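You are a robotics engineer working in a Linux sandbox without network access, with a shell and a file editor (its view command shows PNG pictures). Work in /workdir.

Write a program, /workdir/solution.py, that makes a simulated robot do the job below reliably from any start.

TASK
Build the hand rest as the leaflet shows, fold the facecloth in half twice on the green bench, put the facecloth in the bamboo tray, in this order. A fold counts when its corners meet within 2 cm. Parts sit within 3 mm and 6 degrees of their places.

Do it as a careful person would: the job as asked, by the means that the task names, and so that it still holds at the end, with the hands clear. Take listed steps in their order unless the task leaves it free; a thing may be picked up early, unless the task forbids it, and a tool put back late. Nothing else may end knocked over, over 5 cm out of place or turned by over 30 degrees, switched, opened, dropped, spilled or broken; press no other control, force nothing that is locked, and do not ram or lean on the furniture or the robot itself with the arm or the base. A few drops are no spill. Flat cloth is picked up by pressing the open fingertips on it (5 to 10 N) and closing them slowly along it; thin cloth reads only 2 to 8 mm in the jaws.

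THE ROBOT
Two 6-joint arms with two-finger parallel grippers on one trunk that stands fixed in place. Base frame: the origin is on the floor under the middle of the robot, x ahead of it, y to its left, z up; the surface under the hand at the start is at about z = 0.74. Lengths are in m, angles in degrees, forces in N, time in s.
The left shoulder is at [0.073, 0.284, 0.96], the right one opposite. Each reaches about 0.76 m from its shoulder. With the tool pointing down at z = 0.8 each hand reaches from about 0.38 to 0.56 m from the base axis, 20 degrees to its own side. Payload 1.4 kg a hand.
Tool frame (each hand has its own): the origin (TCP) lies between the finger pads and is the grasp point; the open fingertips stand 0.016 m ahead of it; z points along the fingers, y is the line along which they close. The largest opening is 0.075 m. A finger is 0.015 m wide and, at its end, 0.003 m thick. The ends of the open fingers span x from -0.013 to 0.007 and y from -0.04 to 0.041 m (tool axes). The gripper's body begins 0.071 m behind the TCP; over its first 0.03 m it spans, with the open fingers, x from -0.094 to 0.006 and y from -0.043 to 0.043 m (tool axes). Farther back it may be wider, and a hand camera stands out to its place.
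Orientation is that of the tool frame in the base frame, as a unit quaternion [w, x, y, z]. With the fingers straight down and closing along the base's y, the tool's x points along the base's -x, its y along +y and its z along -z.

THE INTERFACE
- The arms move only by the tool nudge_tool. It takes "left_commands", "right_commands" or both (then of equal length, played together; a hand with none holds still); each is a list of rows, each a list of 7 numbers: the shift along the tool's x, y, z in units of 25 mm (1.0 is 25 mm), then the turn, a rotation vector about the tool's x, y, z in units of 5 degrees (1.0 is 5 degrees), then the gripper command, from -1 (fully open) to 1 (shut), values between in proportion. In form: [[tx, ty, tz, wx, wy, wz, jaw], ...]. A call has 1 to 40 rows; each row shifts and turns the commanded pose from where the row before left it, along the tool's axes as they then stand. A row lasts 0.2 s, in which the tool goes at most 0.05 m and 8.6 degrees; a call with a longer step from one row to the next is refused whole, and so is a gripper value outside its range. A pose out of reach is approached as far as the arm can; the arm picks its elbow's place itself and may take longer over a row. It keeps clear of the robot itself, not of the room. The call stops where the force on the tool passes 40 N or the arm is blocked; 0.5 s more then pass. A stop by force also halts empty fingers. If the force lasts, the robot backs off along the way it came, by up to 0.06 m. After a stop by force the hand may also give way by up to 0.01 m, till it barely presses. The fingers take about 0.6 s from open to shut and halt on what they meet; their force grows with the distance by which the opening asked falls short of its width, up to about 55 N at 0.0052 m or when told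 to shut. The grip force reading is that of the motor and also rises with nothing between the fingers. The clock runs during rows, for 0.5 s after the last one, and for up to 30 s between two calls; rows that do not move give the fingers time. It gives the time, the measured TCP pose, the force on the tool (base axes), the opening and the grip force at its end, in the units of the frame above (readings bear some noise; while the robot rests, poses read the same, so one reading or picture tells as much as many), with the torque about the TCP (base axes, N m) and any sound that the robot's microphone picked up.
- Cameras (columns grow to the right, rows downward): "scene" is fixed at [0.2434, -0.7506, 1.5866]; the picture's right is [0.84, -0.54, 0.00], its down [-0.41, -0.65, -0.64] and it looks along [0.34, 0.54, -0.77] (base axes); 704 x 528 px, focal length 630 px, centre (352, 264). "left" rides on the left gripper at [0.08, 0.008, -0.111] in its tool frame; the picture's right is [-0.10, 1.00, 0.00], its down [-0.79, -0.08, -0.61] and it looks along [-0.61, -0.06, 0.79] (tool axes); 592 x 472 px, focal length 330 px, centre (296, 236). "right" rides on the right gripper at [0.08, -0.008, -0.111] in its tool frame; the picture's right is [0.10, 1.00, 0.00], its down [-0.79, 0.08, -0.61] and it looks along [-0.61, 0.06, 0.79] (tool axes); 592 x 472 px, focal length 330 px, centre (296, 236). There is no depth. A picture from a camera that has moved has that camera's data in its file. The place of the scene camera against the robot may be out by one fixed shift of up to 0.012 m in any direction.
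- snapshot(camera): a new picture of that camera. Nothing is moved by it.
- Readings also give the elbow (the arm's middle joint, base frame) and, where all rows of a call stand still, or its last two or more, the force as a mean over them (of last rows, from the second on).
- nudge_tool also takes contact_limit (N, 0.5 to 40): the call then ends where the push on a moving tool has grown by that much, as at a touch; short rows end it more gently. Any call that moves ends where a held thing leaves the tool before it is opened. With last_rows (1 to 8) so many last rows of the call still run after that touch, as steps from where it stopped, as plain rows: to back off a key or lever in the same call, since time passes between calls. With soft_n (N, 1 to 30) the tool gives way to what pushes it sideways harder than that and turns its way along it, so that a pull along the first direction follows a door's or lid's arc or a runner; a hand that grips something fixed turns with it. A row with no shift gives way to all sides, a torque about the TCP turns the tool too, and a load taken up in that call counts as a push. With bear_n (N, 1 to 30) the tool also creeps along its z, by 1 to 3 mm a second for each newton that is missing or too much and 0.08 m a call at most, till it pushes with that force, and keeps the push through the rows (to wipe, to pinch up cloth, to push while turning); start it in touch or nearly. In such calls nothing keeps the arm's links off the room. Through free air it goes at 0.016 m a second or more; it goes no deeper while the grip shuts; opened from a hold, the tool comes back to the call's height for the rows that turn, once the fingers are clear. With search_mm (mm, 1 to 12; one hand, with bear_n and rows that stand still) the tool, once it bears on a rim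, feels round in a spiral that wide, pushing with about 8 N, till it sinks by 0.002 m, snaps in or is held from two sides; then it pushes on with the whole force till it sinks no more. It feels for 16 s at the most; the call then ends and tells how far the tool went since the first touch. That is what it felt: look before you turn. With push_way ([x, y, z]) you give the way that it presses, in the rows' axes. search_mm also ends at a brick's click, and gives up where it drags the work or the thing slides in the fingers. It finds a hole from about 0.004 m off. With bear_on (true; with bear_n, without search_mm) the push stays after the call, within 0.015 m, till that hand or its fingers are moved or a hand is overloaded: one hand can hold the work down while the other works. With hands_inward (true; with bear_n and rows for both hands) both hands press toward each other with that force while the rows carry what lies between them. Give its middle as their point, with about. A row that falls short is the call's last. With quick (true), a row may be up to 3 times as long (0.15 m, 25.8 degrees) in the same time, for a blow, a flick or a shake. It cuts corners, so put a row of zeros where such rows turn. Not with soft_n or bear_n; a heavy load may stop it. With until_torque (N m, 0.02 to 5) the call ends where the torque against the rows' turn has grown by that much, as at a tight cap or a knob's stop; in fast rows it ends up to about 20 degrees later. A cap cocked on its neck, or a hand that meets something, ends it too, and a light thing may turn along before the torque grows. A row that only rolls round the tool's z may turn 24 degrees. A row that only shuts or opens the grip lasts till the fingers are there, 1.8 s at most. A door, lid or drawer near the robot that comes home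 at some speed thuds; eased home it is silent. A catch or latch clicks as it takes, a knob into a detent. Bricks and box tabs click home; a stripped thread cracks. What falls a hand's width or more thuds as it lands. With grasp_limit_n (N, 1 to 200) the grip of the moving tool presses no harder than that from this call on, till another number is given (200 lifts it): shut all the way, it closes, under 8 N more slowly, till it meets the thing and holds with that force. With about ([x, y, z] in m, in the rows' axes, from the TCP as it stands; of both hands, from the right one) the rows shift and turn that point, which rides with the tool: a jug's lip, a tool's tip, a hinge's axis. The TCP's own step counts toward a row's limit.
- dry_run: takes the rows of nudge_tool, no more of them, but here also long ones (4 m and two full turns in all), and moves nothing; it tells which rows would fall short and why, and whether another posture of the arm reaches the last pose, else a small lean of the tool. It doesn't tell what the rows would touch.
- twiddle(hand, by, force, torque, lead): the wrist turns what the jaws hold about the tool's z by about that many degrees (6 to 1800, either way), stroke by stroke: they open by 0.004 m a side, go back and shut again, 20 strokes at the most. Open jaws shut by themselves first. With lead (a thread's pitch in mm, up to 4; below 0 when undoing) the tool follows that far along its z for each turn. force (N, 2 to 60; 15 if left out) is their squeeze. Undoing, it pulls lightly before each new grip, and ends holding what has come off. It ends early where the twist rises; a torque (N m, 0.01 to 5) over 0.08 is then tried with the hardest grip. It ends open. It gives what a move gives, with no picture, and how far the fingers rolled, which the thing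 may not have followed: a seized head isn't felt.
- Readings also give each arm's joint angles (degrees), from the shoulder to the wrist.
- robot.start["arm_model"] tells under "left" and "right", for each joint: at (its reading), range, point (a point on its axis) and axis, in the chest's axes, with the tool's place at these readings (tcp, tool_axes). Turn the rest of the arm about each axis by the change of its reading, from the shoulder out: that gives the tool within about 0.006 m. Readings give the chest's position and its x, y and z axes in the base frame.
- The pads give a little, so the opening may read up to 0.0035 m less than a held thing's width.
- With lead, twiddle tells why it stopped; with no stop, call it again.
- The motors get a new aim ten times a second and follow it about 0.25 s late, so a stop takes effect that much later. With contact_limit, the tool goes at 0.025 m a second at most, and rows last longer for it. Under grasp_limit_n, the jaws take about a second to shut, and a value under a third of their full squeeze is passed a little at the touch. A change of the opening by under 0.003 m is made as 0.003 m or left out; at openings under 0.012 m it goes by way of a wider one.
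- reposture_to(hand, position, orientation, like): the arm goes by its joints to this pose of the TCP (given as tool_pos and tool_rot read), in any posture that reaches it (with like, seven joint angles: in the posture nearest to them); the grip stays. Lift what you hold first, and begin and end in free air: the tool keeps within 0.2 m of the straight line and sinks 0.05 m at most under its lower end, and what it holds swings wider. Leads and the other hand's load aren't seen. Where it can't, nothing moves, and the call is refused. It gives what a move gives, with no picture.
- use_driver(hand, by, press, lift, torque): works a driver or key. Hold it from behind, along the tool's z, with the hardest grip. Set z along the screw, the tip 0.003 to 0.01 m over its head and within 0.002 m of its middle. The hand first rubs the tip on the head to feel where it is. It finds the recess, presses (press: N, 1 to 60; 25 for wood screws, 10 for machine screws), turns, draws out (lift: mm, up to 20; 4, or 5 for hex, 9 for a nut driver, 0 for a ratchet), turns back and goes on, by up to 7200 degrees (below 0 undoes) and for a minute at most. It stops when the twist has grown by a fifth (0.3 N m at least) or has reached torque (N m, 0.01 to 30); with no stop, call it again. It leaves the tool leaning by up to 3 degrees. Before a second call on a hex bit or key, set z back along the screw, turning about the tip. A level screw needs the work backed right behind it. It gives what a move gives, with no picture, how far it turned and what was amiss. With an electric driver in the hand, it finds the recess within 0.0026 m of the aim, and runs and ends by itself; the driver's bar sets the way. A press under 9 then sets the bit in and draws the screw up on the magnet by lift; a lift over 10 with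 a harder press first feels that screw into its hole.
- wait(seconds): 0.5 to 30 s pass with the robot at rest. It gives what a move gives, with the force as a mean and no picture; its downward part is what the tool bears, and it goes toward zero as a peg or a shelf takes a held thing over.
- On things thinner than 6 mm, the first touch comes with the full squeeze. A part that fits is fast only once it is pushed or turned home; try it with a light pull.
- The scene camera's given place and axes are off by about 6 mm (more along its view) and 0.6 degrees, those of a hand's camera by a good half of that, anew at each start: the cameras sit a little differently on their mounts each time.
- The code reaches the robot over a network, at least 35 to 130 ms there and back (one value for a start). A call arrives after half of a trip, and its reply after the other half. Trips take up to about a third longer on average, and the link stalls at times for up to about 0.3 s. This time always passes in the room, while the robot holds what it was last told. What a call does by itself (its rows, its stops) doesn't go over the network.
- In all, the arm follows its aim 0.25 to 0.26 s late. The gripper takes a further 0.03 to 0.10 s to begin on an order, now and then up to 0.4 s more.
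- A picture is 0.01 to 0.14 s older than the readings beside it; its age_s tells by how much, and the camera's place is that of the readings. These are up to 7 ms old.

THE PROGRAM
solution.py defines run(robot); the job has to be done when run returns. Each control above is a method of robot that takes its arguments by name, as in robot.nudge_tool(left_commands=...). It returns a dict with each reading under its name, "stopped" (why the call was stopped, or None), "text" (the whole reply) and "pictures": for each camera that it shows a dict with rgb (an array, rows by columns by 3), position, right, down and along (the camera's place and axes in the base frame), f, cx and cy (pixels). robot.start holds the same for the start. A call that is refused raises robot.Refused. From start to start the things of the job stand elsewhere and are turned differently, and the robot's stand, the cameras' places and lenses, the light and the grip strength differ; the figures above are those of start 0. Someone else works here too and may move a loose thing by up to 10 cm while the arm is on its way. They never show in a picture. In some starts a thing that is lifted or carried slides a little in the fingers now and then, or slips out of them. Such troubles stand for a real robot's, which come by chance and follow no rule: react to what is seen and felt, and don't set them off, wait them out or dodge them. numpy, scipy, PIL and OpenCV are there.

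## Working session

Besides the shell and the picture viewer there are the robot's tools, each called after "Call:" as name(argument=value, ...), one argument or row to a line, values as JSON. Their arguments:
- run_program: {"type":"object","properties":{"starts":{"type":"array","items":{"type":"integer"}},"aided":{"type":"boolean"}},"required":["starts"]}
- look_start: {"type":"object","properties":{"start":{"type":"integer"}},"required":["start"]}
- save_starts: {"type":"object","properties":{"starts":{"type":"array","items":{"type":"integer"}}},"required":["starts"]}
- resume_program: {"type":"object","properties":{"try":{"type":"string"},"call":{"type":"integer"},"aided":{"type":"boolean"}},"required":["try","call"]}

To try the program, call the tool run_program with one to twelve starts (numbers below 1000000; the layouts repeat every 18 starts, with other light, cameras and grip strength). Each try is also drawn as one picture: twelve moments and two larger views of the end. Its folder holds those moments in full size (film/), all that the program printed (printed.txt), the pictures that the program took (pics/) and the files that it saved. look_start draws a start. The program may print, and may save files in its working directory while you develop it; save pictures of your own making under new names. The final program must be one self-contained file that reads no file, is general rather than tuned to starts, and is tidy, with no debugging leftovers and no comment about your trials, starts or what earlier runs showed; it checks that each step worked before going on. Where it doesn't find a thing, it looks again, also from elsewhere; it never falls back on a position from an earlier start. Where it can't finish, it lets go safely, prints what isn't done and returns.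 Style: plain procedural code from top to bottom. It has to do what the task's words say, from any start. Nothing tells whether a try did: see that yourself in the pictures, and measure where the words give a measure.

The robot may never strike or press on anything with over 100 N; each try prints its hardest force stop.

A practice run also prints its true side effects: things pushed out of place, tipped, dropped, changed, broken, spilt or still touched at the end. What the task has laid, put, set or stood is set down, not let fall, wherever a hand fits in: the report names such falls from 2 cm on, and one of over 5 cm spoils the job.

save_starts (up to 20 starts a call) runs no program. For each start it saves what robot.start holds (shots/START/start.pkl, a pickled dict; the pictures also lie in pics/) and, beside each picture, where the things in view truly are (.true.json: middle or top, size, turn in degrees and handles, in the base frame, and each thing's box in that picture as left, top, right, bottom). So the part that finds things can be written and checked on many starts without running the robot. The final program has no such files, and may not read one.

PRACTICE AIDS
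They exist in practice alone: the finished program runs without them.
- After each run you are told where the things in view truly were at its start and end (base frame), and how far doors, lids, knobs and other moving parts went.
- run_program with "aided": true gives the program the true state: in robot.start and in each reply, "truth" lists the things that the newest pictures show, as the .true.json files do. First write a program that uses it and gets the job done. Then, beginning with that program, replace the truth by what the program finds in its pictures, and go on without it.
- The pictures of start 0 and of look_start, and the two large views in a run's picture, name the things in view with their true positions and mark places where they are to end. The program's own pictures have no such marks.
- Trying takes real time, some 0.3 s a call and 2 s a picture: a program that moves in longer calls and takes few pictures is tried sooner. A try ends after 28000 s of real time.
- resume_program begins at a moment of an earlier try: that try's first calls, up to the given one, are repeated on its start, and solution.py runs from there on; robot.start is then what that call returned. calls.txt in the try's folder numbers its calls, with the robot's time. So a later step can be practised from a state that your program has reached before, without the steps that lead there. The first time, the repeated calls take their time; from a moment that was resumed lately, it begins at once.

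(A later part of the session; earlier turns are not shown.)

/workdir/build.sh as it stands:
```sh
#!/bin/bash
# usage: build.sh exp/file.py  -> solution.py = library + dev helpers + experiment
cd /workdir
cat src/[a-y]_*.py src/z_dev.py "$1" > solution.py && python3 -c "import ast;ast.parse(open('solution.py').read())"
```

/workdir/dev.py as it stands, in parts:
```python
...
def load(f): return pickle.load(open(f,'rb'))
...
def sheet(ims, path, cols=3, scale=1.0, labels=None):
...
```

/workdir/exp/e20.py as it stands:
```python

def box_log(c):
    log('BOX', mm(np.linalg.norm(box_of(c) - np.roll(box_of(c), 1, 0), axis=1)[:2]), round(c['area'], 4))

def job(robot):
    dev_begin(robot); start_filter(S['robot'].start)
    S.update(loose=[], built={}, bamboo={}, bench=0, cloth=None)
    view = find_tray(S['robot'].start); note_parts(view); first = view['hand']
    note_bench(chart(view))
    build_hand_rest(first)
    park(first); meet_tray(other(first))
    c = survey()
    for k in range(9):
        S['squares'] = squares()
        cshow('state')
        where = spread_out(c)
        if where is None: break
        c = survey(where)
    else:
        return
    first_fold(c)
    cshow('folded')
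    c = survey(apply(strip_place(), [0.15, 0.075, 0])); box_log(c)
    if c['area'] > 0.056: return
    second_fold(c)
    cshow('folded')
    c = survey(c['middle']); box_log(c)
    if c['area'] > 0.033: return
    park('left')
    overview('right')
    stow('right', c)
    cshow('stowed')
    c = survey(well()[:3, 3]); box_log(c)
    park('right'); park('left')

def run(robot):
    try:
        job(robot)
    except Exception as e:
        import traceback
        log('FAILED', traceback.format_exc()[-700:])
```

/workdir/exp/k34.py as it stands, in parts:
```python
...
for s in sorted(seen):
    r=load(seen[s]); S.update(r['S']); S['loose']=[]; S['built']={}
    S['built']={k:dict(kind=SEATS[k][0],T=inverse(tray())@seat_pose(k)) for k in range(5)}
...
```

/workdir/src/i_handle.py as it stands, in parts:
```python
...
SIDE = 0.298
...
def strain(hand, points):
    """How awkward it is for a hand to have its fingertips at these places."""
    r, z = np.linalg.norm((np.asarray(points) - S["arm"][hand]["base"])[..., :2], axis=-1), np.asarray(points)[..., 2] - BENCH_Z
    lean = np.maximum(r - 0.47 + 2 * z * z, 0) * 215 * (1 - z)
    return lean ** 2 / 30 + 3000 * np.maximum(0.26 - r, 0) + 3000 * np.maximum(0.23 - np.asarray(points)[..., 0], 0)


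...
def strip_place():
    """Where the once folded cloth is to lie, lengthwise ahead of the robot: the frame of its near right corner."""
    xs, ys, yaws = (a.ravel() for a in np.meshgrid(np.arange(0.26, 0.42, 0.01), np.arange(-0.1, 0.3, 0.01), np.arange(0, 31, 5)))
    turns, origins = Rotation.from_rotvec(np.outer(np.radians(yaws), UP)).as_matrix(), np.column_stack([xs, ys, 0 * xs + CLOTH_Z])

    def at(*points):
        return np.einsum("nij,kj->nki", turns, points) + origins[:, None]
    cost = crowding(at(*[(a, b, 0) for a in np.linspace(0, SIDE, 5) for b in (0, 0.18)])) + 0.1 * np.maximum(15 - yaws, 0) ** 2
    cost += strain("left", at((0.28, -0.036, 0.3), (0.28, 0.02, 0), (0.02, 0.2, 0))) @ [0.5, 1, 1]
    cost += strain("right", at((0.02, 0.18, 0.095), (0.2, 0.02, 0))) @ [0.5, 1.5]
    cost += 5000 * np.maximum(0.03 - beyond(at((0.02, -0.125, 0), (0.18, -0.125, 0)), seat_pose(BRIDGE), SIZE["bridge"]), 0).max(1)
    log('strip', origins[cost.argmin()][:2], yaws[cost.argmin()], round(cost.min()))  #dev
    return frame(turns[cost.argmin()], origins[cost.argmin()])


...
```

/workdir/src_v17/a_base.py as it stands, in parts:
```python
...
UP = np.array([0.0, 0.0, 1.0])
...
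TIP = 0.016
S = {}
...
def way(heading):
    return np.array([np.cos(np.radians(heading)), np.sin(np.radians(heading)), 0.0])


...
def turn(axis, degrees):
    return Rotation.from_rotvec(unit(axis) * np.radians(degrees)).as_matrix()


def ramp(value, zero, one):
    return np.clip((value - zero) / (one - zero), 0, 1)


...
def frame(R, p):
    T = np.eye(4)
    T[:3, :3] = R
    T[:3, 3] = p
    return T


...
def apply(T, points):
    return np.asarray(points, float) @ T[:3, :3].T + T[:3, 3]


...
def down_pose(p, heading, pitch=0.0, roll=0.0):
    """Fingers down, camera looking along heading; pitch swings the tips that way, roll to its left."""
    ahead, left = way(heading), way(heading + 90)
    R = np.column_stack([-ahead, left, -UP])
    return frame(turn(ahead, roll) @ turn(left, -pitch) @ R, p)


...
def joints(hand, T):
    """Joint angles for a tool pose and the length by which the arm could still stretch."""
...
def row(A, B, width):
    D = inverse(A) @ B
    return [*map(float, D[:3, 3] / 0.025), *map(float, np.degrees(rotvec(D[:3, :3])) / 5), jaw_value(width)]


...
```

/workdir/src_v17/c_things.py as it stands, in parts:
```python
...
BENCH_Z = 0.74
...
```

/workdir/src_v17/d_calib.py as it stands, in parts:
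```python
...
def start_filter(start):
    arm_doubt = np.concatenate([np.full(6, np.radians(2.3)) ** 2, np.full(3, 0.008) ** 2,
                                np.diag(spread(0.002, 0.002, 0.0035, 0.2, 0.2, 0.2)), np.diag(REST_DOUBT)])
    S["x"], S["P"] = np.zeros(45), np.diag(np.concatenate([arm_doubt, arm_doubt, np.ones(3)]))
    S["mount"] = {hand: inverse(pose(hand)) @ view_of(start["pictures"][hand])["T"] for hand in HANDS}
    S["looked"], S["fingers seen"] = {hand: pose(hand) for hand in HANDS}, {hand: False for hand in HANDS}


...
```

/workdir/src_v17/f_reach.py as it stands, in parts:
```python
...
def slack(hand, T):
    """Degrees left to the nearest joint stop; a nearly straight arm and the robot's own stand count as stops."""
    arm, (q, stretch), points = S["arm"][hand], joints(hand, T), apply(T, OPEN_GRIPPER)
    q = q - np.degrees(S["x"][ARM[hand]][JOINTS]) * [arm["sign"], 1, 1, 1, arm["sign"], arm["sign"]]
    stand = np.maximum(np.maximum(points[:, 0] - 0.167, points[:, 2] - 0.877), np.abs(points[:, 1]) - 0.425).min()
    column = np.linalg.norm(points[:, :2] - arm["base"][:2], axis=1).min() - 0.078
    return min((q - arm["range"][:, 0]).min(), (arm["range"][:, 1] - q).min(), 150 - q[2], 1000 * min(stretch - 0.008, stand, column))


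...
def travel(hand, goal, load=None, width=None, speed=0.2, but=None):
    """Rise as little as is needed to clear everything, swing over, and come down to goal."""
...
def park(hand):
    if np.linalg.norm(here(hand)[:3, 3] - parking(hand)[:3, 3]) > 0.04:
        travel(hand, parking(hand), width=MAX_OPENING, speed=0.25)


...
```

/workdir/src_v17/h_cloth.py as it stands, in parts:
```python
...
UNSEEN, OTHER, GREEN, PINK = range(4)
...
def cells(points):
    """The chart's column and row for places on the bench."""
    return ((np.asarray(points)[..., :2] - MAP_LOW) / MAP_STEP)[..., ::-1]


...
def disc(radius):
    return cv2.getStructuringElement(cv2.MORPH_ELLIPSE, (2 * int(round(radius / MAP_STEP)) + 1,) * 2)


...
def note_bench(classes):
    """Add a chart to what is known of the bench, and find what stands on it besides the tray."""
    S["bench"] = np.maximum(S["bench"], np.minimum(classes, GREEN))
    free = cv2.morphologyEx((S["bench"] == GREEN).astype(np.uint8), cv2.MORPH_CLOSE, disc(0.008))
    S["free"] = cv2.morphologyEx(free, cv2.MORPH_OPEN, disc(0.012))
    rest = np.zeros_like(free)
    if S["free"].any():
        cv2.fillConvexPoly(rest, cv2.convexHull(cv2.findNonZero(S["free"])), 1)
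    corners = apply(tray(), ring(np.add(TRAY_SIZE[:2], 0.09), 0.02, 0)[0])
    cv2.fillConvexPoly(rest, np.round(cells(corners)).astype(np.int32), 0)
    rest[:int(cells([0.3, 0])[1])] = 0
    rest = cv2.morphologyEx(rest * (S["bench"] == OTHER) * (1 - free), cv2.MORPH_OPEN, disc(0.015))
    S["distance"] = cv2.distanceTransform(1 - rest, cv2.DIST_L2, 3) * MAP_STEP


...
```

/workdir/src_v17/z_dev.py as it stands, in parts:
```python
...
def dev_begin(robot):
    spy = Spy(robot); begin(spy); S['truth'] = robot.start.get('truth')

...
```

```bash
cd /workdir; cat > exp/e21.py <<'EOF'
import re
def run(robot):
    dev_begin(robot); start_filter(S['robot'].start)
    S.update(loose=[], built={}, bamboo={}, bench=0, cloth=None)
    park('right'); park('left')
    travel('left', down_pose([0.38, 0.15, 0.87], -80, 30))
    for y, yaw in ((0.1, 5), (0.0, 5), (-0.06, 15), (0.05, 15), (-0.1, 20)):
      for pitch, tilt, z in ((30, 12, 0.005), (30, 12, 0.075), (40, 12, 0.005), (30, 0, 0.005)):
        path = []
        for x in np.arange(0.38, 0.2, -0.005):
            F = frame(turn(UP, yaw), [x, y, BENCH_Z]); p = apply(F, [0.005, 0.128, z])
            R = turn(way(yaw - 90), tilt) @ down_pose(p, yaw - 90, pitch)[:3, :3]; path.append(frame(R, p - TIP * R[:, 2]))
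        r = robot.dry_run(left_commands=[row(A, B, 0.05) for A, B in zip([S['aim']['left']] + path, path)])
        m = re.search(r'\(row (\d+): ([^;]*)', r['text'])
        k = int(m.group(1)) - 1 if m else -1
        print(y, yaw, pitch, tilt, z, 'x', round(0.38 - 0.005 * k, 3), joints('left', path[k])[0].round(), round(slack('left', path[k])), m and m.group(2))
EOF
./build.sh exp/e21.py
```

```text
(no output)
```

Call:
run_program(
  starts=[0],
  aided=true,
)

```text
start 0: the program ran to its end; ended at 13 s after 23 calls; force stops 0; side effects: none; picture: runs/030_start0/film.png
truly, at the start (base frame, m): walnut bridge middle [0.447, -0.419, 0.756], turned 155.0 degrees; brass leg middle [0.553, -0.314, 0.782], turned -26.0 degrees; brass leg middle [0.473, -0.275, 0.782], turned -26.0 degrees; wrist cushion middle [0.532, -0.375, 0.759], turned 152.0 degrees; wrist cushion middle [0.429, -0.325, 0.759], turned 156.0 degrees; facecloth middle [0.479, 0.193, 0.755], its own corners [[0.428, 0.248, 0.743], [0.363, 0.136, 0.752], [0.596, 0.139, 0.743], [0.561, 0.338, 0.746]], 48% lying open; green bench top [0.578, -0.053, 0.74], turned -90.0 degrees; bamboo tray top [0.471, -0.369, 0.747], turned 154.0 degrees; bamboo tray middle [0.458, -0.396, 0.751], turned 154.0 degrees
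truly, at the end (base frame, m): walnut bridge middle [0.447, -0.419, 0.756], turned 155.0 degrees; brass leg middle [0.553, -0.314, 0.782], turned -26.0 degrees; brass leg middle [0.473, -0.275, 0.782], turned -26.0 degrees; wrist cushion middle [0.532, -0.375, 0.759], turned 152.0 degrees; wrist cushion middle [0.429, -0.325, 0.759], turned 156.0 degrees; facecloth middle [0.479, 0.193, 0.755], its own corners [[0.428, 0.248, 0.743], [0.363, 0.136, 0.752], [0.596, 0.139, 0.743], [0.561, 0.338, 0.746]], 48% lying open; green bench top [0.578, -0.053, 0.74], turned -90.0 degrees; bamboo tray top [0.471, -0.369, 0.747], turned 154.0 degrees; bamboo tray middle [0.458, -0.396, 0.751], turned 154.0 degrees
0.1 5 30 12 0.005 x 0.25 [  9.   1. 171. -11.  64. -75.] -21 the arm would meet the robot's body
0.1 5 30 12 0.075 x 0.24 [ 10. -29. 164.  25.  64. -74.] -14 the arm would meet the robot's body
0.1 5 40 12 0.005 x 0.25 [ -3.   7. 170. -10.  50. -88.] -20 the arm would meet the robot's body
0.1 5 30 0 0.005 x 0.235 [  7.   5. 162.   7.  61. -77.] -12 the arm would meet the robot's body
0.0 5 30 12 0.005 x 0.25 [ 41.   9. 164. -23.  77. -44.] -14 the arm would meet the robot's body
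0.0 5 30 12 0.075 x 0.24 [ 43. -16. 159.   7.  78. -42.] -9 the arm would meet the robot's body
0.0 5 40 12 0.005 x 0.25 [ 33.  13. 170. -37.  66. -49.] -20 the arm would meet the robot's body
0.0 5 30 0 0.005 x 0.235 [ 36.  10. 158.  -8.  68. -45.] -8 the arm would meet the robot's body
-0.06 15 30 12 0.005 x 0.27 [ 56.  16. 154. -22.  90. -23.] -13 the arm would meet the robot's body
-0.06 15 30 12 0.075 x 0.265 [ 57.  -3. 149.   2.  91. -22.] -9 the arm would meet the robot's body
-0.06 15 40 12 0.005 x 0.27 [ 52.  18. 163. -42.  84. -25.] -15 the arm would meet the robot's body
-0.06 15 30 0 0.005 x 0.26 [ 49.  16. 150. -14.  77. -23.] -5 the arm would meet the robot's body
0.05 15 30 12 0.005 x 0.27 [ 32.   4. 171. -25.  78. -43.] -21 the arm would meet the robot's body
0.05 15 30 12 0.075 x 0.265 [ 33. -25. 164.  11.  79. -42.] -14 the arm would meet the robot's body
0.05 15 40 12 0.005 x 0.27 [ 23.  10. 177. -41.  66. -49.] -27 joint 3 at its end (1 is at the shoulder)
0.05 15 30 0 0.005 x 0.26 [ 25.   5. 164.  -9.  67. -46.] -14 the arm would meet the robot's body
-0.1 20 30 12 0.005 x 0.285 [ 61.  21. 144. -17.  96. -14.] -15 the arm would meet the robot's body
-0.1 20 30 12 0.075 x 0.28 [ 62.   6. 140.   3.  96. -13.] -7 the arm would meet the robot's body
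-0.1 20 40 12 0.005 x 0.285 [ 59.  22. 154. -37.  92. -16.] -16 the arm would meet the robot's body
-0.1 20 30 0 0.005 x 0.275 [ 55.  21. 143. -12.  83. -13.] -10 the arm would meet the robot's body
```

```bash
cd /workdir; cat runs/030_start0/printed.txt
```

```text
0.1 5 30 12 0.005 x 0.25 [  9.   1. 171. -11.  64. -75.] -21 the arm would meet the robot's body
0.1 5 30 12 0.075 x 0.24 [ 10. -29. 164.  25.  64. -74.] -14 the arm would meet the robot's body
0.1 5 40 12 0.005 x 0.25 [ -3.   7. 170. -10.  50. -88.] -20 the arm would meet the robot's body
0.1 5 30 0 0.005 x 0.235 [  7.   5. 162.   7.  61. -77.] -12 the arm would meet the robot's body
0.0 5 30 12 0.005 x 0.25 [ 41.   9. 164. -23.  77. -44.] -14 the arm would meet the robot's body
0.0 5 30 12 0.075 x 0.24 [ 43. -16. 159.   7.  78. -42.] -9 the arm would meet the robot's body
0.0 5 40 12 0.005 x 0.25 [ 33.  13. 170. -37.  66. -49.] -20 the arm would meet the robot's body
0.0 5 30 0 0.005 x 0.235 [ 36.  10. 158.  -8.  68. -45.] -8 the arm would meet the robot's body
-0.06 15 30 12 0.005 x 0.27 [ 56.  16. 154. -22.  90. -23.] -13 the arm would meet the robot's body
-0.06 15 30 12 0.075 x 0.265 [ 57.  -3. 149.   2.  91. -22.] -9 the arm would meet the robot's body
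-0.06 15 40 12 0.005 x 0.27 [ 52.  18. 163. -42.  84. -25.] -15 the arm would meet the robot's body
-0.06 15 30 0 0.005 x 0.26 [ 49.  16. 150. -14.  77. -23.] -5 the arm would meet the robot's body
0.05 15 30 12 0.005 x 0.27 [ 32.   4. 171. -25.  78. -43.] -21 the arm would meet the robot's body
0.05 15 30 12 0.075 x 0.265 [ 33. -25. 164.  11.  79. -42.] -14 the arm would meet the robot's body
0.05 15 40 12 0.005 x 0.27 [ 23.  10. 177. -41.  66. -49.] -27 joint 3 at its end (1 is at the shoulder)
0.05 15 30 0 0.005 x 0.26 [ 25.   5. 164.  -9.  67. -46.] -14 the arm would meet the robot's body
-0.1 20 30 12 0.005 x 0.285 [ 61.  21. 144. -17.  96. -14.] -15 the arm would meet the robot's body
-0.1 20 30 12 0.075 x 0.28 [ 62.   6. 140.   3.  96. -13.] -7 the arm would meet the robot's body
-0.1 20 40 12 0.005 x 0.285 [ 59.  22. 154. -37.  92. -16.] -16 the arm would meet the robot's body
-0.1 20 30 0 0.005 x 0.275 [ 55.  21. 143. -12.  83. -13.] -10 the arm would meet the robot's body
```

```bash
cd /workdir; python3 - <<'EOF'
s=open('src/f_reach.py').read()
s=s.replace('''    return min((q - arm["range"][:, 0]).min(), (arm["range"][:, 1] - q).min(), 150 - q[2], 1000 * min(stretch - 0.008, stand, column))''','''    elbow = 150 + 16 * ramp(T[2, 3], 0.9, 0.84) - q[2]
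    return min((q - arm["range"][:, 0]).min(), (arm["range"][:, 1] - q).min(), elbow, 1000 * min(stretch - 0.008, stand, column))''')
open('src/f_reach.py','w').write(s)
s=open('src/i_handle.py').read()
s=s.replace("(0.28, 0.02, 0), (0.02, 0.2, 0))) @ [0.5, 1, 1]","(0.28, 0.02, 0), (0, 0.15, 0))) @ [0.5, 1, 1]\n    cost += 5000 * np.maximum(0.23 - at((0, 0.28, 0))[:, 0, 0], 0)")
s=s.replace('''cost += strain("right", at((0.02, 0.18, 0.095), (0.2, 0.02, 0))) @ [0.5, 1.5]''','''cost += strain("right", at((0.02, 0.18, 0.095), (0.2, 0.02, 0), (0, -0.07, 0))) @ [0.5, 1.5, 1]''')
open('src/i_handle.py','w').write(s)
EOF
python3 exp/k34.py; python3 exp/k33.py | cut -c1-100
```

```text
0 strip [ 0.28 -0.03] 10 58 r 31 s27 g10 m14 30 l 31 s9 g10 m14 30 drag 0.05 packet 27 -20   stow 0 (135, np.True_, 0) 0.5
1 strip [0.33 0.1 ] 5 149 r 31 s65 g10 m14 30 l 32 s13 g10 m14 30 drag 0.12 packet 32 -10   stow 17 (225, np.True_, 0) 0.5
2 strip [ 0.31 -0.  ] 5 96 r 31 s39 g10 m14 30 l 32 s13 g10 m14 30 drag 0.08 packet 27 -10   stow 0 (135, np.True_, 0) 0.5
3 strip [ 0.28 -0.03] 10 58 r 31 s27 g10 m14 30 l 31 s8 g10 m14 30 drag 0.05 packet 27 -20   stow 0 (135, np.True_, 0) 0.5
4 strip [0.34 0.06] 15 128 r 32 s60 g10 m12 30 l 41 s7 g10 m14 30 drag 0.12 packet 37 -10   stow 17 (315, np.True_, 0) 0.5
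5 strip [ 0.3 -0. ] 10 78 r 31 s39 g10 m14 30 l 47 s6 g10 m14 30 drag 0.09 packet 27 -20   stow 17 (225, np.True_, 0) 0.5
6 strip [ 0.26 -0.03] 5 60 r 31 s10 g10 m14 30 l 74 s5 g10 m14 30 drag 0.02 packet 37 -20   stow 0 (135, np.True_, 0) 0.5
7 strip [ 0.28 -0.03] 10 58 r 31 s27 g10 m14 30 l 31 s9 g10 m14 30 drag 0.05 packet 27 -20   stow 0 (135, np.True_, 0) 0.5
8 strip [ 0.27 -0.01] 5 82 r 31 s20 g10 m14 30 l 51 s6 g10 m14 30 drag 0.04 packet 27 -10   stow 9 (45, np.True_, 12) 0.4
9 strip [ 0.28 -0.03] 10 58 r 31 s27 g10 m14 30 l 31 s10 g10 m14 30 drag 0.05 packet 27 -20   stow 0 (135, np.True_, 0) 0.4
10 strip [ 0.31 -0.02] 5 95 r 31 s36 g10 m14 30 l 31 s14 g10 m14 30 drag 0.07 packet 27 -20   stow 0 (135, np.True_, 0) 0.4
11 strip [ 0.27 -0.04] 10 166 r 213 s14 g-9 m-5 20 l 166 s0 g14 m13 40 drag 0.03 packet 55 -30   stow 0 (135, np.True_, 0) 0.4
13 strip [ 0.28 -0.03] 10 58 r 31 s27 g10 m14 30 l 31 s8 g10 m14 30 drag 0.05 packet 27 -20   stow 9 (45, np.True_, 12) 0.5
14 strip [ 0.3  -0.02] 5 87 r 31 s35 g10 m14 30 l 31 s13 g10 m14 30 drag 0.06 packet 27 -20   stow 1 (135, np.True_, 0) 0.4
15 strip [0.37 0.06] 30 148 r 32 s44 g10 m14 30 l 48 s6 g10 m14 30 drag 0.12 packet 150 -30   stow 0 (135, np.True_, 0) 0.4
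16 strip [ 0.27 -0.02] 5 65 r 31 s20 g10 m14 30 l 40 s7 g10 m14 30 drag 0.03 packet 27 -20   stow 17 (225, np.True_, 0) 0.4
0 strip [ 0.28 -0.03] 10 58 51/29 g56 33/29 g30 23/29 g32 20/29 g41 20/29 g41 24/29 g34 || 29/29 g10
1 strip [0.33 0.1 ] 5 149 53/32 g60 39/31 g31 32/35 g27 26/42 g40 26/29 g20 29/29 g21 || 29/29 g10 2
2 strip [ 0.31 -0.  ] 5 96 55/29 g63 41/29 g35 31/29 g22 24/29 g26 27/29 g26 31/29 g27 || 29/29 g10 
3 strip [ 0.28 -0.03] 10 58 51/29 g56 33/29 g30 23/29 g32 20/29 g41 20/29 g41 24/29 g34 || 29/29 g10
4 strip [0.34 0.06] 15 128 51/36 g74 37/31 g33 28/31 g27 22/36 g44 24/29 g29 28/29 g28 || 29/29 g10 
5 strip [ 0.3 -0. ] 10 78 50/31 g59 34/29 g28 25/29 g28 20/29 g37 22/29 g35 26/29 g30 || 29/29 g10 2
6 strip [ 0.26 -0.03] 5 60 50/29 g56 35/29 g29 24/29 g30 20/29 g41 21/29 g38 25/29 g31 || 29/29 g10 
7 strip [ 0.28 -0.03] 10 58 51/31 g60 33/29 g30 23/29 g32 20/29 g41 20/29 g41 24/29 g34 || 29/29 g10
8 strip [ 0.27 -0.01] 5 82 50/29 g55 34/29 g28 25/29 g27 20/29 g41 22/29 g35 25/29 g31 || 29/29 g10 
9 strip [ 0.28 -0.03] 10 58 51/29 g56 33/29 g30 23/29 g32 20/29 g41 20/29 g41 24/29 g34 || 29/29 g10
10 strip [ 0.31 -0.02] 5 95 57/29 g68 41/29 g36 31/29 g23 24/29 g26 27/29 g27 33/29 g27 || 29/29 g10
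11 strip [ 0.27 -0.04] 10 166 49/29 g53 32/29 g30 22/29 g35 20/29 g41 20/29 g41 24/29 g34 || 29/29 g
13 strip [ 0.28 -0.03] 10 58 51/29 g56 33/29 g30 23/29 g32 20/29 g41 20/29 g41 24/29 g34 || 29/29 g1
14 strip [ 0.3  -0.02] 5 87 56/29 g65 40/29 g33 30/29 g23 23/29 g28 26/29 g28 31/29 g28 || 29/29 g10
15 strip [0.37 0.06] 30 148 49/43 g96 32/37 g58 22/35 g54 20/38 g62 20/32 g48 22/29 g36 || 29/29 g10
16 strip [ 0.27 -0.02] 5 65 50/29 g55 35/29 g28 25/29 g28 20/29 g41 22/29 g35 25/29 g31 || 29/29 g10
```

```bash
cd /workdir; rm -f pics/a.png; python3 - <<'EOF'
exec(open('/workdir/exp/lay.py').read().split("if __name__")[0])
seen=load('exp/states.pkl'); ims=[]
for s in (11,15,2,10):
    r=load(seen[s]); S.update(r['S']); print(seen[s])
    im=np.dstack([S['bench']*80,S['free']*200,(S['distance']==0)*255]).astype(np.uint8)
    F=strip_place(); cv2.polylines(im,[np.round(cells(apply(F,[[0,0,0],[SIDE,0,0],[SIDE,0.15,0],[0,0.15,0]]))).astype(np.int32)],True,(255,0,0),2)
    ims.append(np.ascontiguousarray(im[::-1,::-1]))
sheet(ims,'pics/a.png',2,0.7,[11,15,2,10])
EOF
```

```text
/workdir/runs/019_start11/snap_044_left_survey.pkl
/workdir/runs/026_start15/snap_054_left_survey.pkl
/workdir/runs/026_start2/snap_042_left_survey.pkl
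/workdir/runs/018_start10/snap_037_left_survey.pkl
```

View /workdir/pics/a.png

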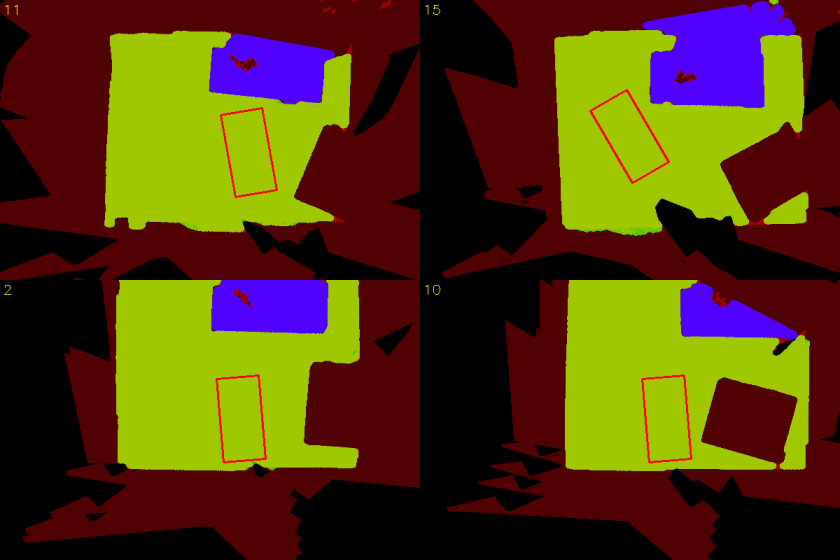

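```bash
cd /workdir; python3 - <<'EOF'
s=open('src/h_cloth.py').read()
s=s.replace('''        cv2.fillConvexPoly(rest, cv2.convexHull(cv2.findNonZero(S["free"])), 1)
''','''        cv2.fillConvexPoly(rest, cv2.convexHull(cv2.findNonZero(S["free"])), 1)
    S["free"] = cv2.morphologyEx(S["free"] | rest & (S["bench"] == UNSEEN), cv2.MORPH_CLOSE, disc(0.008))
''')
open('src/h_cloth.py','w').write(s)
s=open('src/i_handle.py').read()
s=s.replace("at((0.02, -0.125, 0), (0.18, -0.125, 0))","at((-0.03, -0.135, 0), (0.02, -0.125, 0), (0.18, -0.125, 0))")
open('src/i_handle.py','w').write(s)
s=open('exp/k34.py').read()
s=s.replace("S['loose']=[];","note_bench(S['bench']); S['loose']=[];")
open('exp/k34.py','w').write(s)
EOF
python3 exp/k34.py | grep -E '^(1|4|11|15) '; ./build.sh exp/e20.py
```

```text
1 strip [0.33 0.1 ] 5 149 r 31 s65 g10 m14 30 l 32 s13 g10 m14 30 drag 0.12 packet 32 -10   stow 17 (225, np.True_, 0) 0.4
4 strip [0.34 0.08] 10 142 r 31 s64 g10 m14 30 l 32 s10 g10 m14 30 drag 0.12 packet 37 -10   stow 17 (315, np.True_, 0) 0.4
11 strip [0.39 0.11] 30 223 r 32 s48 g10 m14 30 l 31 s8 g10 m14 30 drag 0.12 packet 416 -30   stow 0 (135, np.True_, 0) 0.4
15 strip [0.37 0.06] 30 148 r 32 s44 g10 m14 30 l 48 s6 g10 m14 30 drag 0.12 packet 150 -30   stow 0 (135, np.True_, 0) 0.4
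```

Call:
run_program(
  starts=[0,1,2,3,4,5,6,7,8,9,13,15],
  aided=true,
)

```text
start 0: the program ran to its end; ended at 626 s after 355 calls; force stops 0; side effects: none; picture: runs/031_start0/film.png
truly, at the start (base frame, m): walnut bridge middle [0.447, -0.419, 0.756], turned 155.0 degrees; brass leg middle [0.553, -0.314, 0.782], turned -26.0 degrees; brass leg middle [0.473, -0.275, 0.782], turned -26.0 degrees; wrist cushion middle [0.532, -0.375, 0.759], turned 152.0 degrees; wrist cushion middle [0.429, -0.325, 0.759], turned 156.0 degrees; facecloth middle [0.479, 0.193, 0.755], its own corners [[0.428, 0.248, 0.743], [0.363, 0.136, 0.752], [0.596, 0.139, 0.743], [0.561, 0.338, 0.746]], 48% lying open; green bench top [0.578, -0.053, 0.74], turned -90.0 degrees; bamboo tray top [0.471, -0.369, 0.747], turned 154.0 degrees; bamboo tray middle [0.458, -0.396, 0.751], turned 154.0 degrees
truly, at the end (base frame, m): walnut bridge middle [0.408, -0.496, 0.816], turned 154.0 degrees; brass leg middle [0.346, -0.466, 0.782], turned -94.0 degrees; brass leg middle [0.472, -0.527, 0.782], turned 20.0 degrees; wrist cushion middle [0.361, -0.474, 0.832], turned 154.0 degrees; wrist cushion middle [0.453, -0.519, 0.832], turned 154.0 degrees; facecloth middle [0.444, -0.339, 0.765], its own corners [[0.502, -0.45, 0.754], [0.507, -0.388, 0.76], [0.485, -0.447, 0.761], [0.538, -0.264, 0.769]], 29% lying open; green bench top [0.578, -0.053, 0.74], turned -90.0 degrees; bamboo tray top [0.471, -0.369, 0.747], turned 154.0 degrees; bamboo tray middle [0.458, -0.396, 0.751], turned 154.0 degrees

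start 1: the program ran to its end; ended at 453 s after 252 calls; force stops 0; side effects: none; picture: runs/031_start1/film.png
truly, at the start (base frame, m): walnut bridge middle [0.42, -0.159, 0.756], turned 22.0 degrees; brass leg middle [0.424, -0.308, 0.782], turned -159.0 degrees; brass leg middle [0.508, -0.276, 0.782], turned -159.0 degrees; wrist cushion middle [0.394, -0.251, 0.759], turned 19.0 degrees; wrist cushion middle [0.501, -0.21, 0.759], turned 23.0 degrees; facecloth middle [0.492, 0.267, 0.756], its own corners [[0.464, 0.291, 0.743], [0.378, 0.243, 0.75], [0.595, 0.233, 0.743], [0.546, 0.401, 0.745]], 43% lying open; green bench top [0.527, 0.047, 0.74], turned -90.0 degrees; bamboo tray top [0.44, -0.211, 0.747], turned 21.0 degrees; bamboo tray middle [0.429, -0.182, 0.751], turned 21.0 degrees
truly, at the end (base frame, m): walnut bridge middle [0.417, 0.002, 0.781], turned -28.0 degrees; brass leg middle [0.324, -0.104, 0.782], turned 100.0 degrees; brass leg middle [0.454, -0.053, 0.782], turned 172.0 degrees; wrist cushion middle [0.377, 0.054, 0.752], turned -30.0 degrees; wrist cushion middle [0.518, 0.006, 0.752], turned -22.0 degrees; facecloth middle [0.498, 0.14, 0.748], its own corners [[0.644, 0.068, 0.743], [0.372, 0.082, 0.756], [0.356, 0.097, 0.769], [0.646, 0.106, 0.761]], 49% lying open; green bench top [0.527, 0.047, 0.74], turned -90.0 degrees; bamboo tray top [0.44, -0.211, 0.747], turned 21.0 degrees; bamboo tray middle [0.429, -0.182, 0.751], turned 21.0 degrees

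start 2: the program ran to its end; ended at 582 s after 329 calls; force stops 0; side effects: none; picture: runs/031_start2/film.png
truly, at the start (base frame, m): walnut bridge middle [0.461, -0.262, 0.756], turned 87.0 degrees; brass leg middle [0.598, -0.322, 0.782], turned -94.0 degrees; brass leg middle [0.605, -0.232, 0.782], turned -94.0 degrees; wrist cushion middle [0.534, -0.324, 0.759], turned 84.0 degrees; wrist cushion middle [0.542, -0.211, 0.759], turned 88.0 degrees; facecloth middle [0.556, 0.329, 0.754], its own corners [[0.496, 0.405, 0.743], [0.434, 0.289, 0.753], [0.672, 0.252, 0.743], [0.67, 0.454, 0.746]], 51% lying open; green bench top [0.627, 0.097, 0.74], turned -90.0 degrees; bamboo tray top [0.517, -0.266, 0.747], turned 86.0 degrees; bamboo tray middle [0.486, -0.264, 0.751], turned 86.0 degrees
truly, at the end (base frame, m): walnut bridge middle [0.375, -0.257, 0.816], turned 86.0 degrees; brass leg middle [0.371, -0.326, 0.782], turned -91.0 degrees; brass leg middle [0.38, -0.187, 0.782], turned -64.0 degrees; wrist cushion middle [0.372, -0.307, 0.832], turned -93.0 degrees; wrist cushion middle [0.378, -0.206, 0.832], turned -93.0 degrees; facecloth middle [0.422, 0.081, 0.746], its own corners [[0.588, 0.164, 0.743], [0.565, 0.0, 0.743], [0.357, 0.005, 0.743], [0.309, 0.243, 0.743]], 73% lying open; green bench top [0.627, 0.097, 0.74], turned -90.0 degrees; bamboo tray top [0.517, -0.266, 0.747], turned 86.0 degrees; bamboo tray middle [0.487, -0.264, 0.751], turned 86.0 degrees

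start 3: the program ran to its end; ended at 696 s after 372 calls; force stops 1, the hardest at 40 N; side effects: none; picture: runs/031_start3/film.png
truly, at the start (base frame, m): walnut bridge middle [0.46, -0.278, 0.756], turned 173.0 degrees; brass leg middle [0.528, -0.144, 0.782], turned -8.0 degrees; brass leg middle [0.439, -0.132, 0.782], turned -8.0 degrees; wrist cushion middle [0.526, -0.209, 0.759], turned 170.0 degrees; wrist cushion middle [0.413, -0.194, 0.759], turned 174.0 degrees; facecloth middle [0.455, 0.152, 0.756], its own corners [[0.399, 0.205, 0.743], [0.347, 0.086, 0.753], [0.584, 0.103, 0.743], [0.496, 0.302, 0.746]], 45% lying open; green bench top [0.527, -0.003, 0.74], turned -90.0 degrees; bamboo tray top [0.467, -0.222, 0.747], turned 172.0 degrees; bamboo tray middle [0.463, -0.252, 0.751], turned 172.0 degrees
truly, at the end (base frame, m): walnut bridge middle [0.448, -0.363, 0.816], turned 172.0 degrees; brass leg middle [0.379, -0.354, 0.782], turned -78.0 degrees; wrist cushion middle [0.397, -0.357, 0.832], turned 172.0 degrees; wrist cushion middle [0.498, -0.37, 0.832], turned 172.0 degrees; facecloth middle [0.433, -0.258, 0.764], its own corners [[0.529, -0.294, 0.76], [0.508, -0.302, 0.765], [0.508, -0.312, 0.772], [0.526, -0.287, 0.75]], 24% lying open; green bench top [0.527, -0.003, 0.74], turned -90.0 degrees; bamboo tray middle [0.463, -0.253, 0.751], turned 172.0 degrees

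start 4: the program ran to its end; ended at 500 s after 275 calls; force stops 0; side effects: none; picture: runs/031_start4/film.png
truly, at the start (base frame, m): walnut bridge middle [0.353, -0.201, 0.756], turned 8.0 degrees; brass leg middle [0.321, -0.347, 0.782], turned -173.0 degrees; brass leg middle [0.41, -0.336, 0.782], turned -173.0 degrees; wrist cushion middle [0.306, -0.285, 0.759], turned 5.0 degrees; wrist cushion middle [0.419, -0.271, 0.759], turned 9.0 degrees; facecloth middle [0.444, 0.223, 0.755], its own corners [[0.404, 0.282, 0.743], [0.324, 0.183, 0.752], [0.549, 0.159, 0.743], [0.55, 0.353, 0.746]], 48% lying open; green bench top [0.527, 0.047, 0.74], turned -90.0 degrees; bamboo tray top [0.36, -0.257, 0.747], turned 7.0 degrees; bamboo tray middle [0.356, -0.226, 0.751], turned 7.0 degrees
truly, at the end (base frame, m): walnut bridge middle [0.342, -0.116, 0.816], turned 7.0 degrees; brass leg middle [0.273, -0.124, 0.782], turned -144.0 degrees; brass leg middle [0.412, -0.108, 0.782], turned 112.0 degrees; wrist cushion middle [0.291, -0.122, 0.832], turned 7.0 degrees; wrist cushion middle [0.392, -0.11, 0.832], turned 7.0 degrees; facecloth middle [0.493, 0.161, 0.747], its own corners [[0.65, 0.148, 0.755], [0.382, 0.055, 0.749], [0.38, 0.035, 0.743], [0.656, 0.137, 0.743]], 53% lying open; green bench top [0.527, 0.047, 0.74], turned -90.0 degrees; bamboo tray top [0.36, -0.257, 0.747], turned 7.0 degrees; bamboo tray middle [0.356, -0.226, 0.751], turned 7.0 degrees

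start 5: the program ran to its end; ended at 659 s after 369 calls; force stops 1, the hardest at 40 N; side effects: none; picture: runs/031_start5/film.png
truly, at the start (base frame, m): walnut bridge middle [0.429, -0.225, 0.756], turned -25.0 degrees; brass leg middle [0.322, -0.329, 0.782], turned 154.0 degrees; brass leg middle [0.403, -0.369, 0.782], turned 154.0 degrees; wrist cushion middle [0.344, -0.269, 0.759], turned -28.0 degrees; wrist cushion middle [0.446, -0.319, 0.759], turned -24.0 degrees; facecloth middle [0.455, 0.301, 0.755], its own corners [[0.412, 0.362, 0.743], [0.335, 0.263, 0.753], [0.56, 0.239, 0.743], [0.562, 0.43, 0.746]], 49% lying open; green bench top [0.577, 0.097, 0.74], turned -90.0 degrees; bamboo tray top [0.404, -0.275, 0.747], turned -26.0 degrees; bamboo tray middle [0.417, -0.247, 0.751], turned -26.0 degrees
truly, at the end (base frame, m): walnut bridge middle [0.443, -0.198, 0.777], turned -25.0 degrees; brass leg middle [0.404, -0.12, 0.783], turned -175.0 degrees; brass leg middle [0.529, -0.178, 0.782], turned 154.0 degrees; wrist cushion middle [0.394, -0.181, 0.759], turned -22.0 degrees; facecloth middle [0.457, 0.065, 0.752], its own corners [[0.545, 0.008, 0.754], [0.537, 0.024, 0.765], [0.525, 0.012, 0.767], [0.537, 0.002, 0.749]], 28% lying open; green bench top [0.577, 0.097, 0.74], turned -90.0 degrees; bamboo tray top [0.404, -0.275, 0.747], turned -26.0 degrees; bamboo tray middle [0.417, -0.247, 0.751], turned -26.0 degrees

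start 6: the program ran to its end; ended at 439 s after 246 calls; force stops 0; side effects: none; picture: runs/031_start6/film.png
truly, at the start (base frame, m): walnut bridge middle [0.391, -0.43, 0.756], turned 73.0 degrees; brass leg middle [0.51, -0.521, 0.782], turned -108.0 degrees; brass leg middle [0.537, -0.435, 0.782], turned -108.0 degrees; wrist cushion middle [0.447, -0.508, 0.759], turned 70.0 degrees; wrist cushion middle [0.481, -0.399, 0.759], turned 74.0 degrees; facecloth middle [0.457, 0.2, 0.755], its own corners [[0.395, 0.234, 0.743], [0.362, 0.113, 0.755], [0.58, 0.188, 0.743], [0.479, 0.362, 0.746]], 48% lying open; green bench top [0.527, -0.053, 0.74], turned -90.0 degrees; bamboo tray top [0.444, -0.447, 0.747], turned 72.0 degrees; bamboo tray middle [0.415, -0.438, 0.751], turned 72.0 degrees
truly, at the end (base frame, m): walnut bridge middle [0.309, -0.403, 0.816], turned -108.0 degrees; brass leg middle [0.33, -0.337, 0.782], turned 147.0 degrees; brass leg middle [0.288, -0.47, 0.782], turned -63.0 degrees; wrist cushion middle [0.293, -0.451, 0.832], turned -108.0 degrees; wrist cushion middle [0.324, -0.355, 0.832], turned 72.0 degrees; facecloth middle [0.39, 0.018, 0.747], its own corners [[0.258, -0.064, 0.746], [0.257, -0.055, 0.753], [0.54, -0.042, 0.755], [0.541, -0.044, 0.745]], 51% lying open; green bench top [0.527, -0.053, 0.74], turned -90.0 degrees; bamboo tray top [0.444, -0.447, 0.747], turned 72.0 degrees; bamboo tray middle [0.415, -0.438, 0.751], turned 72.0 degrees

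start 7: the program ran to its end; ended at 544 s after 307 calls; force stops 1, the hardest at 40 N; side effects: none; picture: runs/031_start7/film.png
truly, at the start (base frame, m): walnut bridge middle [0.403, -0.263, 0.756], turned -132.0 degrees; brass leg middle [0.334, -0.13, 0.782], turned 47.0 degrees; brass leg middle [0.273, -0.196, 0.782], turned 47.0 degrees; wrist cushion middle [0.386, -0.169, 0.759], turned -135.0 degrees; wrist cushion middle [0.308, -0.252, 0.759], turned -131.0 degrees; facecloth middle [0.491, 0.147, 0.755], its own corners [[0.393, 0.202, 0.743], [0.39, 0.068, 0.754], [0.618, 0.127, 0.743], [0.521, 0.304, 0.745]], 50% lying open; green bench top [0.528, -0.053, 0.74], turned -90.0 degrees; bamboo tray top [0.362, -0.225, 0.747], turned -133.0 degrees; bamboo tray middle [0.384, -0.246, 0.751], turned -133.0 degrees; hand rest leaflet middle [0.725, -0.24, 0.873], turned -88.0 degrees
truly, at the end (base frame, m): walnut bridge middle [0.465, -0.323, 0.816], turned -133.0 degrees; brass leg middle [0.417, -0.373, 0.782], turned 77.0 degrees; brass leg middle [0.513, -0.271, 0.782], turned 48.0 degrees; wrist cushion middle [0.43, -0.36, 0.832], turned -133.0 degrees; wrist cushion middle [0.5, -0.286, 0.832], turned -133.0 degrees; facecloth middle [0.367, -0.259, 0.762], its own corners [[0.45, -0.205, 0.758], [0.447, -0.202, 0.764], [0.451, -0.214, 0.77], [0.452, -0.217, 0.752]], 25% lying open; green bench top [0.528, -0.053, 0.74], turned -90.0 degrees; bamboo tray top [0.362, -0.225, 0.747], turned -133.0 degrees; bamboo tray middle [0.385, -0.246, 0.751], turned -133.0 degrees

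start 8: the program ran to its end; ended at 729 s after 393 calls; force stops 1, the hardest at 40 N; side effects: none; picture: runs/031_start8/film.png
truly, at the start (base frame, m): walnut bridge middle [0.418, -0.187, 0.756], turned -96.0 degrees; brass leg middle [0.284, -0.12, 0.782], turned 83.0 degrees; brass leg middle [0.273, -0.209, 0.782], turned 83.0 degrees; wrist cushion middle [0.348, -0.121, 0.759], turned -99.0 degrees; wrist cushion middle [0.334, -0.234, 0.759], turned -95.0 degrees; facecloth middle [0.488, 0.209, 0.756], its own corners [[0.442, 0.292, 0.743], [0.362, 0.186, 0.757], [0.592, 0.112, 0.743], [0.598, 0.328, 0.746]], 47% lying open; green bench top [0.577, 0.047, 0.74], turned -90.0 degrees; bamboo tray top [0.362, -0.18, 0.747], turned -97.0 degrees; bamboo tray middle [0.393, -0.184, 0.751], turned -97.0 degrees
truly, at the end (base frame, m): walnut bridge middle [0.58, -0.188, 0.761], turned -91.0 degrees; brass leg middle [0.497, -0.27, 0.782], turned 146.0 degrees; brass leg middle [0.51, -0.131, 0.782], turned -5.0 degrees; wrist cushion middle [0.622, -0.234, 0.752], turned -72.0 degrees; wrist cushion middle [0.624, -0.128, 0.752], turned -105.0 degrees; facecloth middle [0.292, -0.045, 0.761], its own corners [[0.202, -0.032, 0.716], [0.288, 0.073, 0.743], [0.32, -0.038, 0.743], [0.199, -0.052, 0.731]], 32% lying open; green bench top [0.577, 0.047, 0.74], turned -90.0 degrees; bamboo tray top [0.362, -0.187, 0.747], turned -95.0 degrees; bamboo tray middle [0.393, -0.19, 0.751], turned -95.0 degrees

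start 9: the program ran to its end; ended at 497 s after 290 calls; force stops 1, the hardest at 40 N; side effects: none; picture: runs/031_start9/film.png
truly, at the start (base frame, m): walnut bridge middle [0.426, -0.334, 0.756], turned -162.0 degrees; brass leg middle [0.431, -0.185, 0.782], turned 17.0 degrees; brass leg middle [0.345, -0.212, 0.782], turned 17.0 degrees; wrist cushion middle [0.457, -0.244, 0.759], turned -165.0 degrees; wrist cushion middle [0.348, -0.278, 0.759], turned -161.0 degrees; facecloth middle [0.443, 0.22, 0.755], its own corners [[0.371, 0.255, 0.743], [0.347, 0.139, 0.753], [0.578, 0.213, 0.743], [0.466, 0.386, 0.745]], 47% lying open; green bench top [0.528, -0.003, 0.74], turned -90.0 degrees; bamboo tray top [0.409, -0.281, 0.747], turned -163.0 degrees; bamboo tray middle [0.418, -0.31, 0.751], turned -163.0 degrees; hand rest leaflet middle [0.736, -0.192, 0.873], turned -89.0 degrees
truly, at the end (base frame, m): walnut bridge middle [0.451, -0.417, 0.816], turned -163.0 degrees; brass leg middle [0.384, -0.437, 0.782], turned 33.0 degrees; brass leg middle [0.518, -0.396, 0.782], turned 32.0 degrees; wrist cushion middle [0.401, -0.432, 0.832], turned -163.0 degrees; wrist cushion middle [0.5, -0.402, 0.832], turned -163.0 degrees; facecloth middle [0.387, -0.307, 0.762], its own corners [[0.48, -0.311, 0.772], [0.481, -0.295, 0.764], [0.485, -0.293, 0.758], [0.481, -0.298, 0.75]], 25% lying open; green bench top [0.528, -0.003, 0.74], turned -90.0 degrees; bamboo tray top [0.409, -0.281, 0.747], turned -163.0 degrees; bamboo tray middle [0.418, -0.31, 0.751], turned -163.0 degrees

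start 13: the program ran to its end; ended at 543 s after 308 calls; force stops 1, the hardest at 40 N; side effects: none; picture: runs/031_start13/film.png
truly, at the start (base frame, m): walnut bridge middle [0.37, -0.413, 0.756], turned -75.0 degrees; brass leg middle [0.221, -0.399, 0.782], turned 104.0 degrees; brass leg middle [0.242, -0.486, 0.782], turned 104.0 degrees; wrist cushion middle [0.281, -0.377, 0.759], turned -78.0 degrees; wrist cushion middle [0.308, -0.487, 0.759], turned -74.0 degrees; facecloth middle [0.428, 0.211, 0.756], its own corners [[0.361, 0.252, 0.743], [0.33, 0.128, 0.755], [0.55, 0.196, 0.743], [0.456, 0.372, 0.746]], 48% lying open; green bench top [0.528, -0.003, 0.74], turned -90.0 degrees; bamboo tray top [0.315, -0.427, 0.747], turned -76.0 degrees; bamboo tray middle [0.345, -0.42, 0.751], turned -76.0 degrees; hand rest leaflet middle [0.699, -0.156, 0.873], turned -106.0 degrees
truly, at the end (base frame, m): walnut bridge middle [0.459, -0.395, 0.818], turned -75.0 degrees; brass leg middle [0.473, -0.462, 0.783], turned 74.0 degrees; brass leg middle [0.438, -0.326, 0.783], turned 62.0 degrees; wrist cushion middle [0.448, -0.345, 0.833], turned -75.0 degrees; wrist cushion middle [0.473, -0.444, 0.833], turned -75.0 degrees; facecloth middle [0.294, -0.45, 0.765], its own corners [[0.364, -0.439, 0.772], [0.389, -0.478, 0.763], [0.382, -0.448, 0.753], [0.385, -0.443, 0.758]], 24% lying open; green bench top [0.528, -0.003, 0.74], turned -90.0 degrees; bamboo tray top [0.315, -0.427, 0.747], turned -76.0 degrees; bamboo tray middle [0.345, -0.42, 0.751], turned -76.0 degrees

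start 15: the program ran to its end; ended at 426 s after 241 calls; force stops 0; side effects: none; picture: runs/031_start15/film.png
truly, at the start (base frame, m): walnut bridge middle [0.342, -0.323, 0.756], turned -151.0 degrees; brass leg middle [0.321, -0.174, 0.782], turned 28.0 degrees; brass leg middle [0.241, -0.216, 0.782], turned 28.0 degrees; wrist cushion middle [0.357, -0.228, 0.759], turned -154.0 degrees; wrist cushion middle [0.256, -0.281, 0.759], turned -150.0 degrees; facecloth middle [0.472, 0.189, 0.756], its own corners [[0.416, 0.235, 0.743], [0.364, 0.121, 0.757], [0.588, 0.155, 0.743], [0.527, 0.345, 0.746]], 46% lying open; green bench top [0.477, -0.003, 0.74], turned -90.0 degrees; bamboo tray top [0.316, -0.273, 0.747], turned -152.0 degrees; bamboo tray middle [0.33, -0.3, 0.751], turned -152.0 degrees; hand rest leaflet middle [0.669, -0.084, 0.873], turned -91.0 degrees
truly, at the end (base frame, m): walnut bridge middle [0.381, -0.399, 0.816], turned -152.0 degrees; brass leg middle [0.32, -0.431, 0.782], turned 62.0 degrees; wrist cushion middle [0.426, -0.375, 0.832], turned -152.0 degrees; wrist cushion middle [0.336, -0.422, 0.832], turned -152.0 degrees; facecloth middle [0.476, 0.148, 0.746], its own corners [[0.637, 0.17, 0.753], [0.397, 0.019, 0.76], [0.384, 0.006, 0.743], [0.636, 0.162, 0.749]], 52% lying open; green bench top [0.477, -0.003, 0.74], turned -90.0 degrees; bamboo tray top [0.316, -0.273, 0.747], turned -152.0 degrees; bamboo tray middle [0.33, -0.3, 0.751], turned -152.0 degrees
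truly, parts that move: light switch rocker turns from -7 (shut) to 7 (open) degrees: 7 at the start, 7 to 7 on the way, 7 at the end
```

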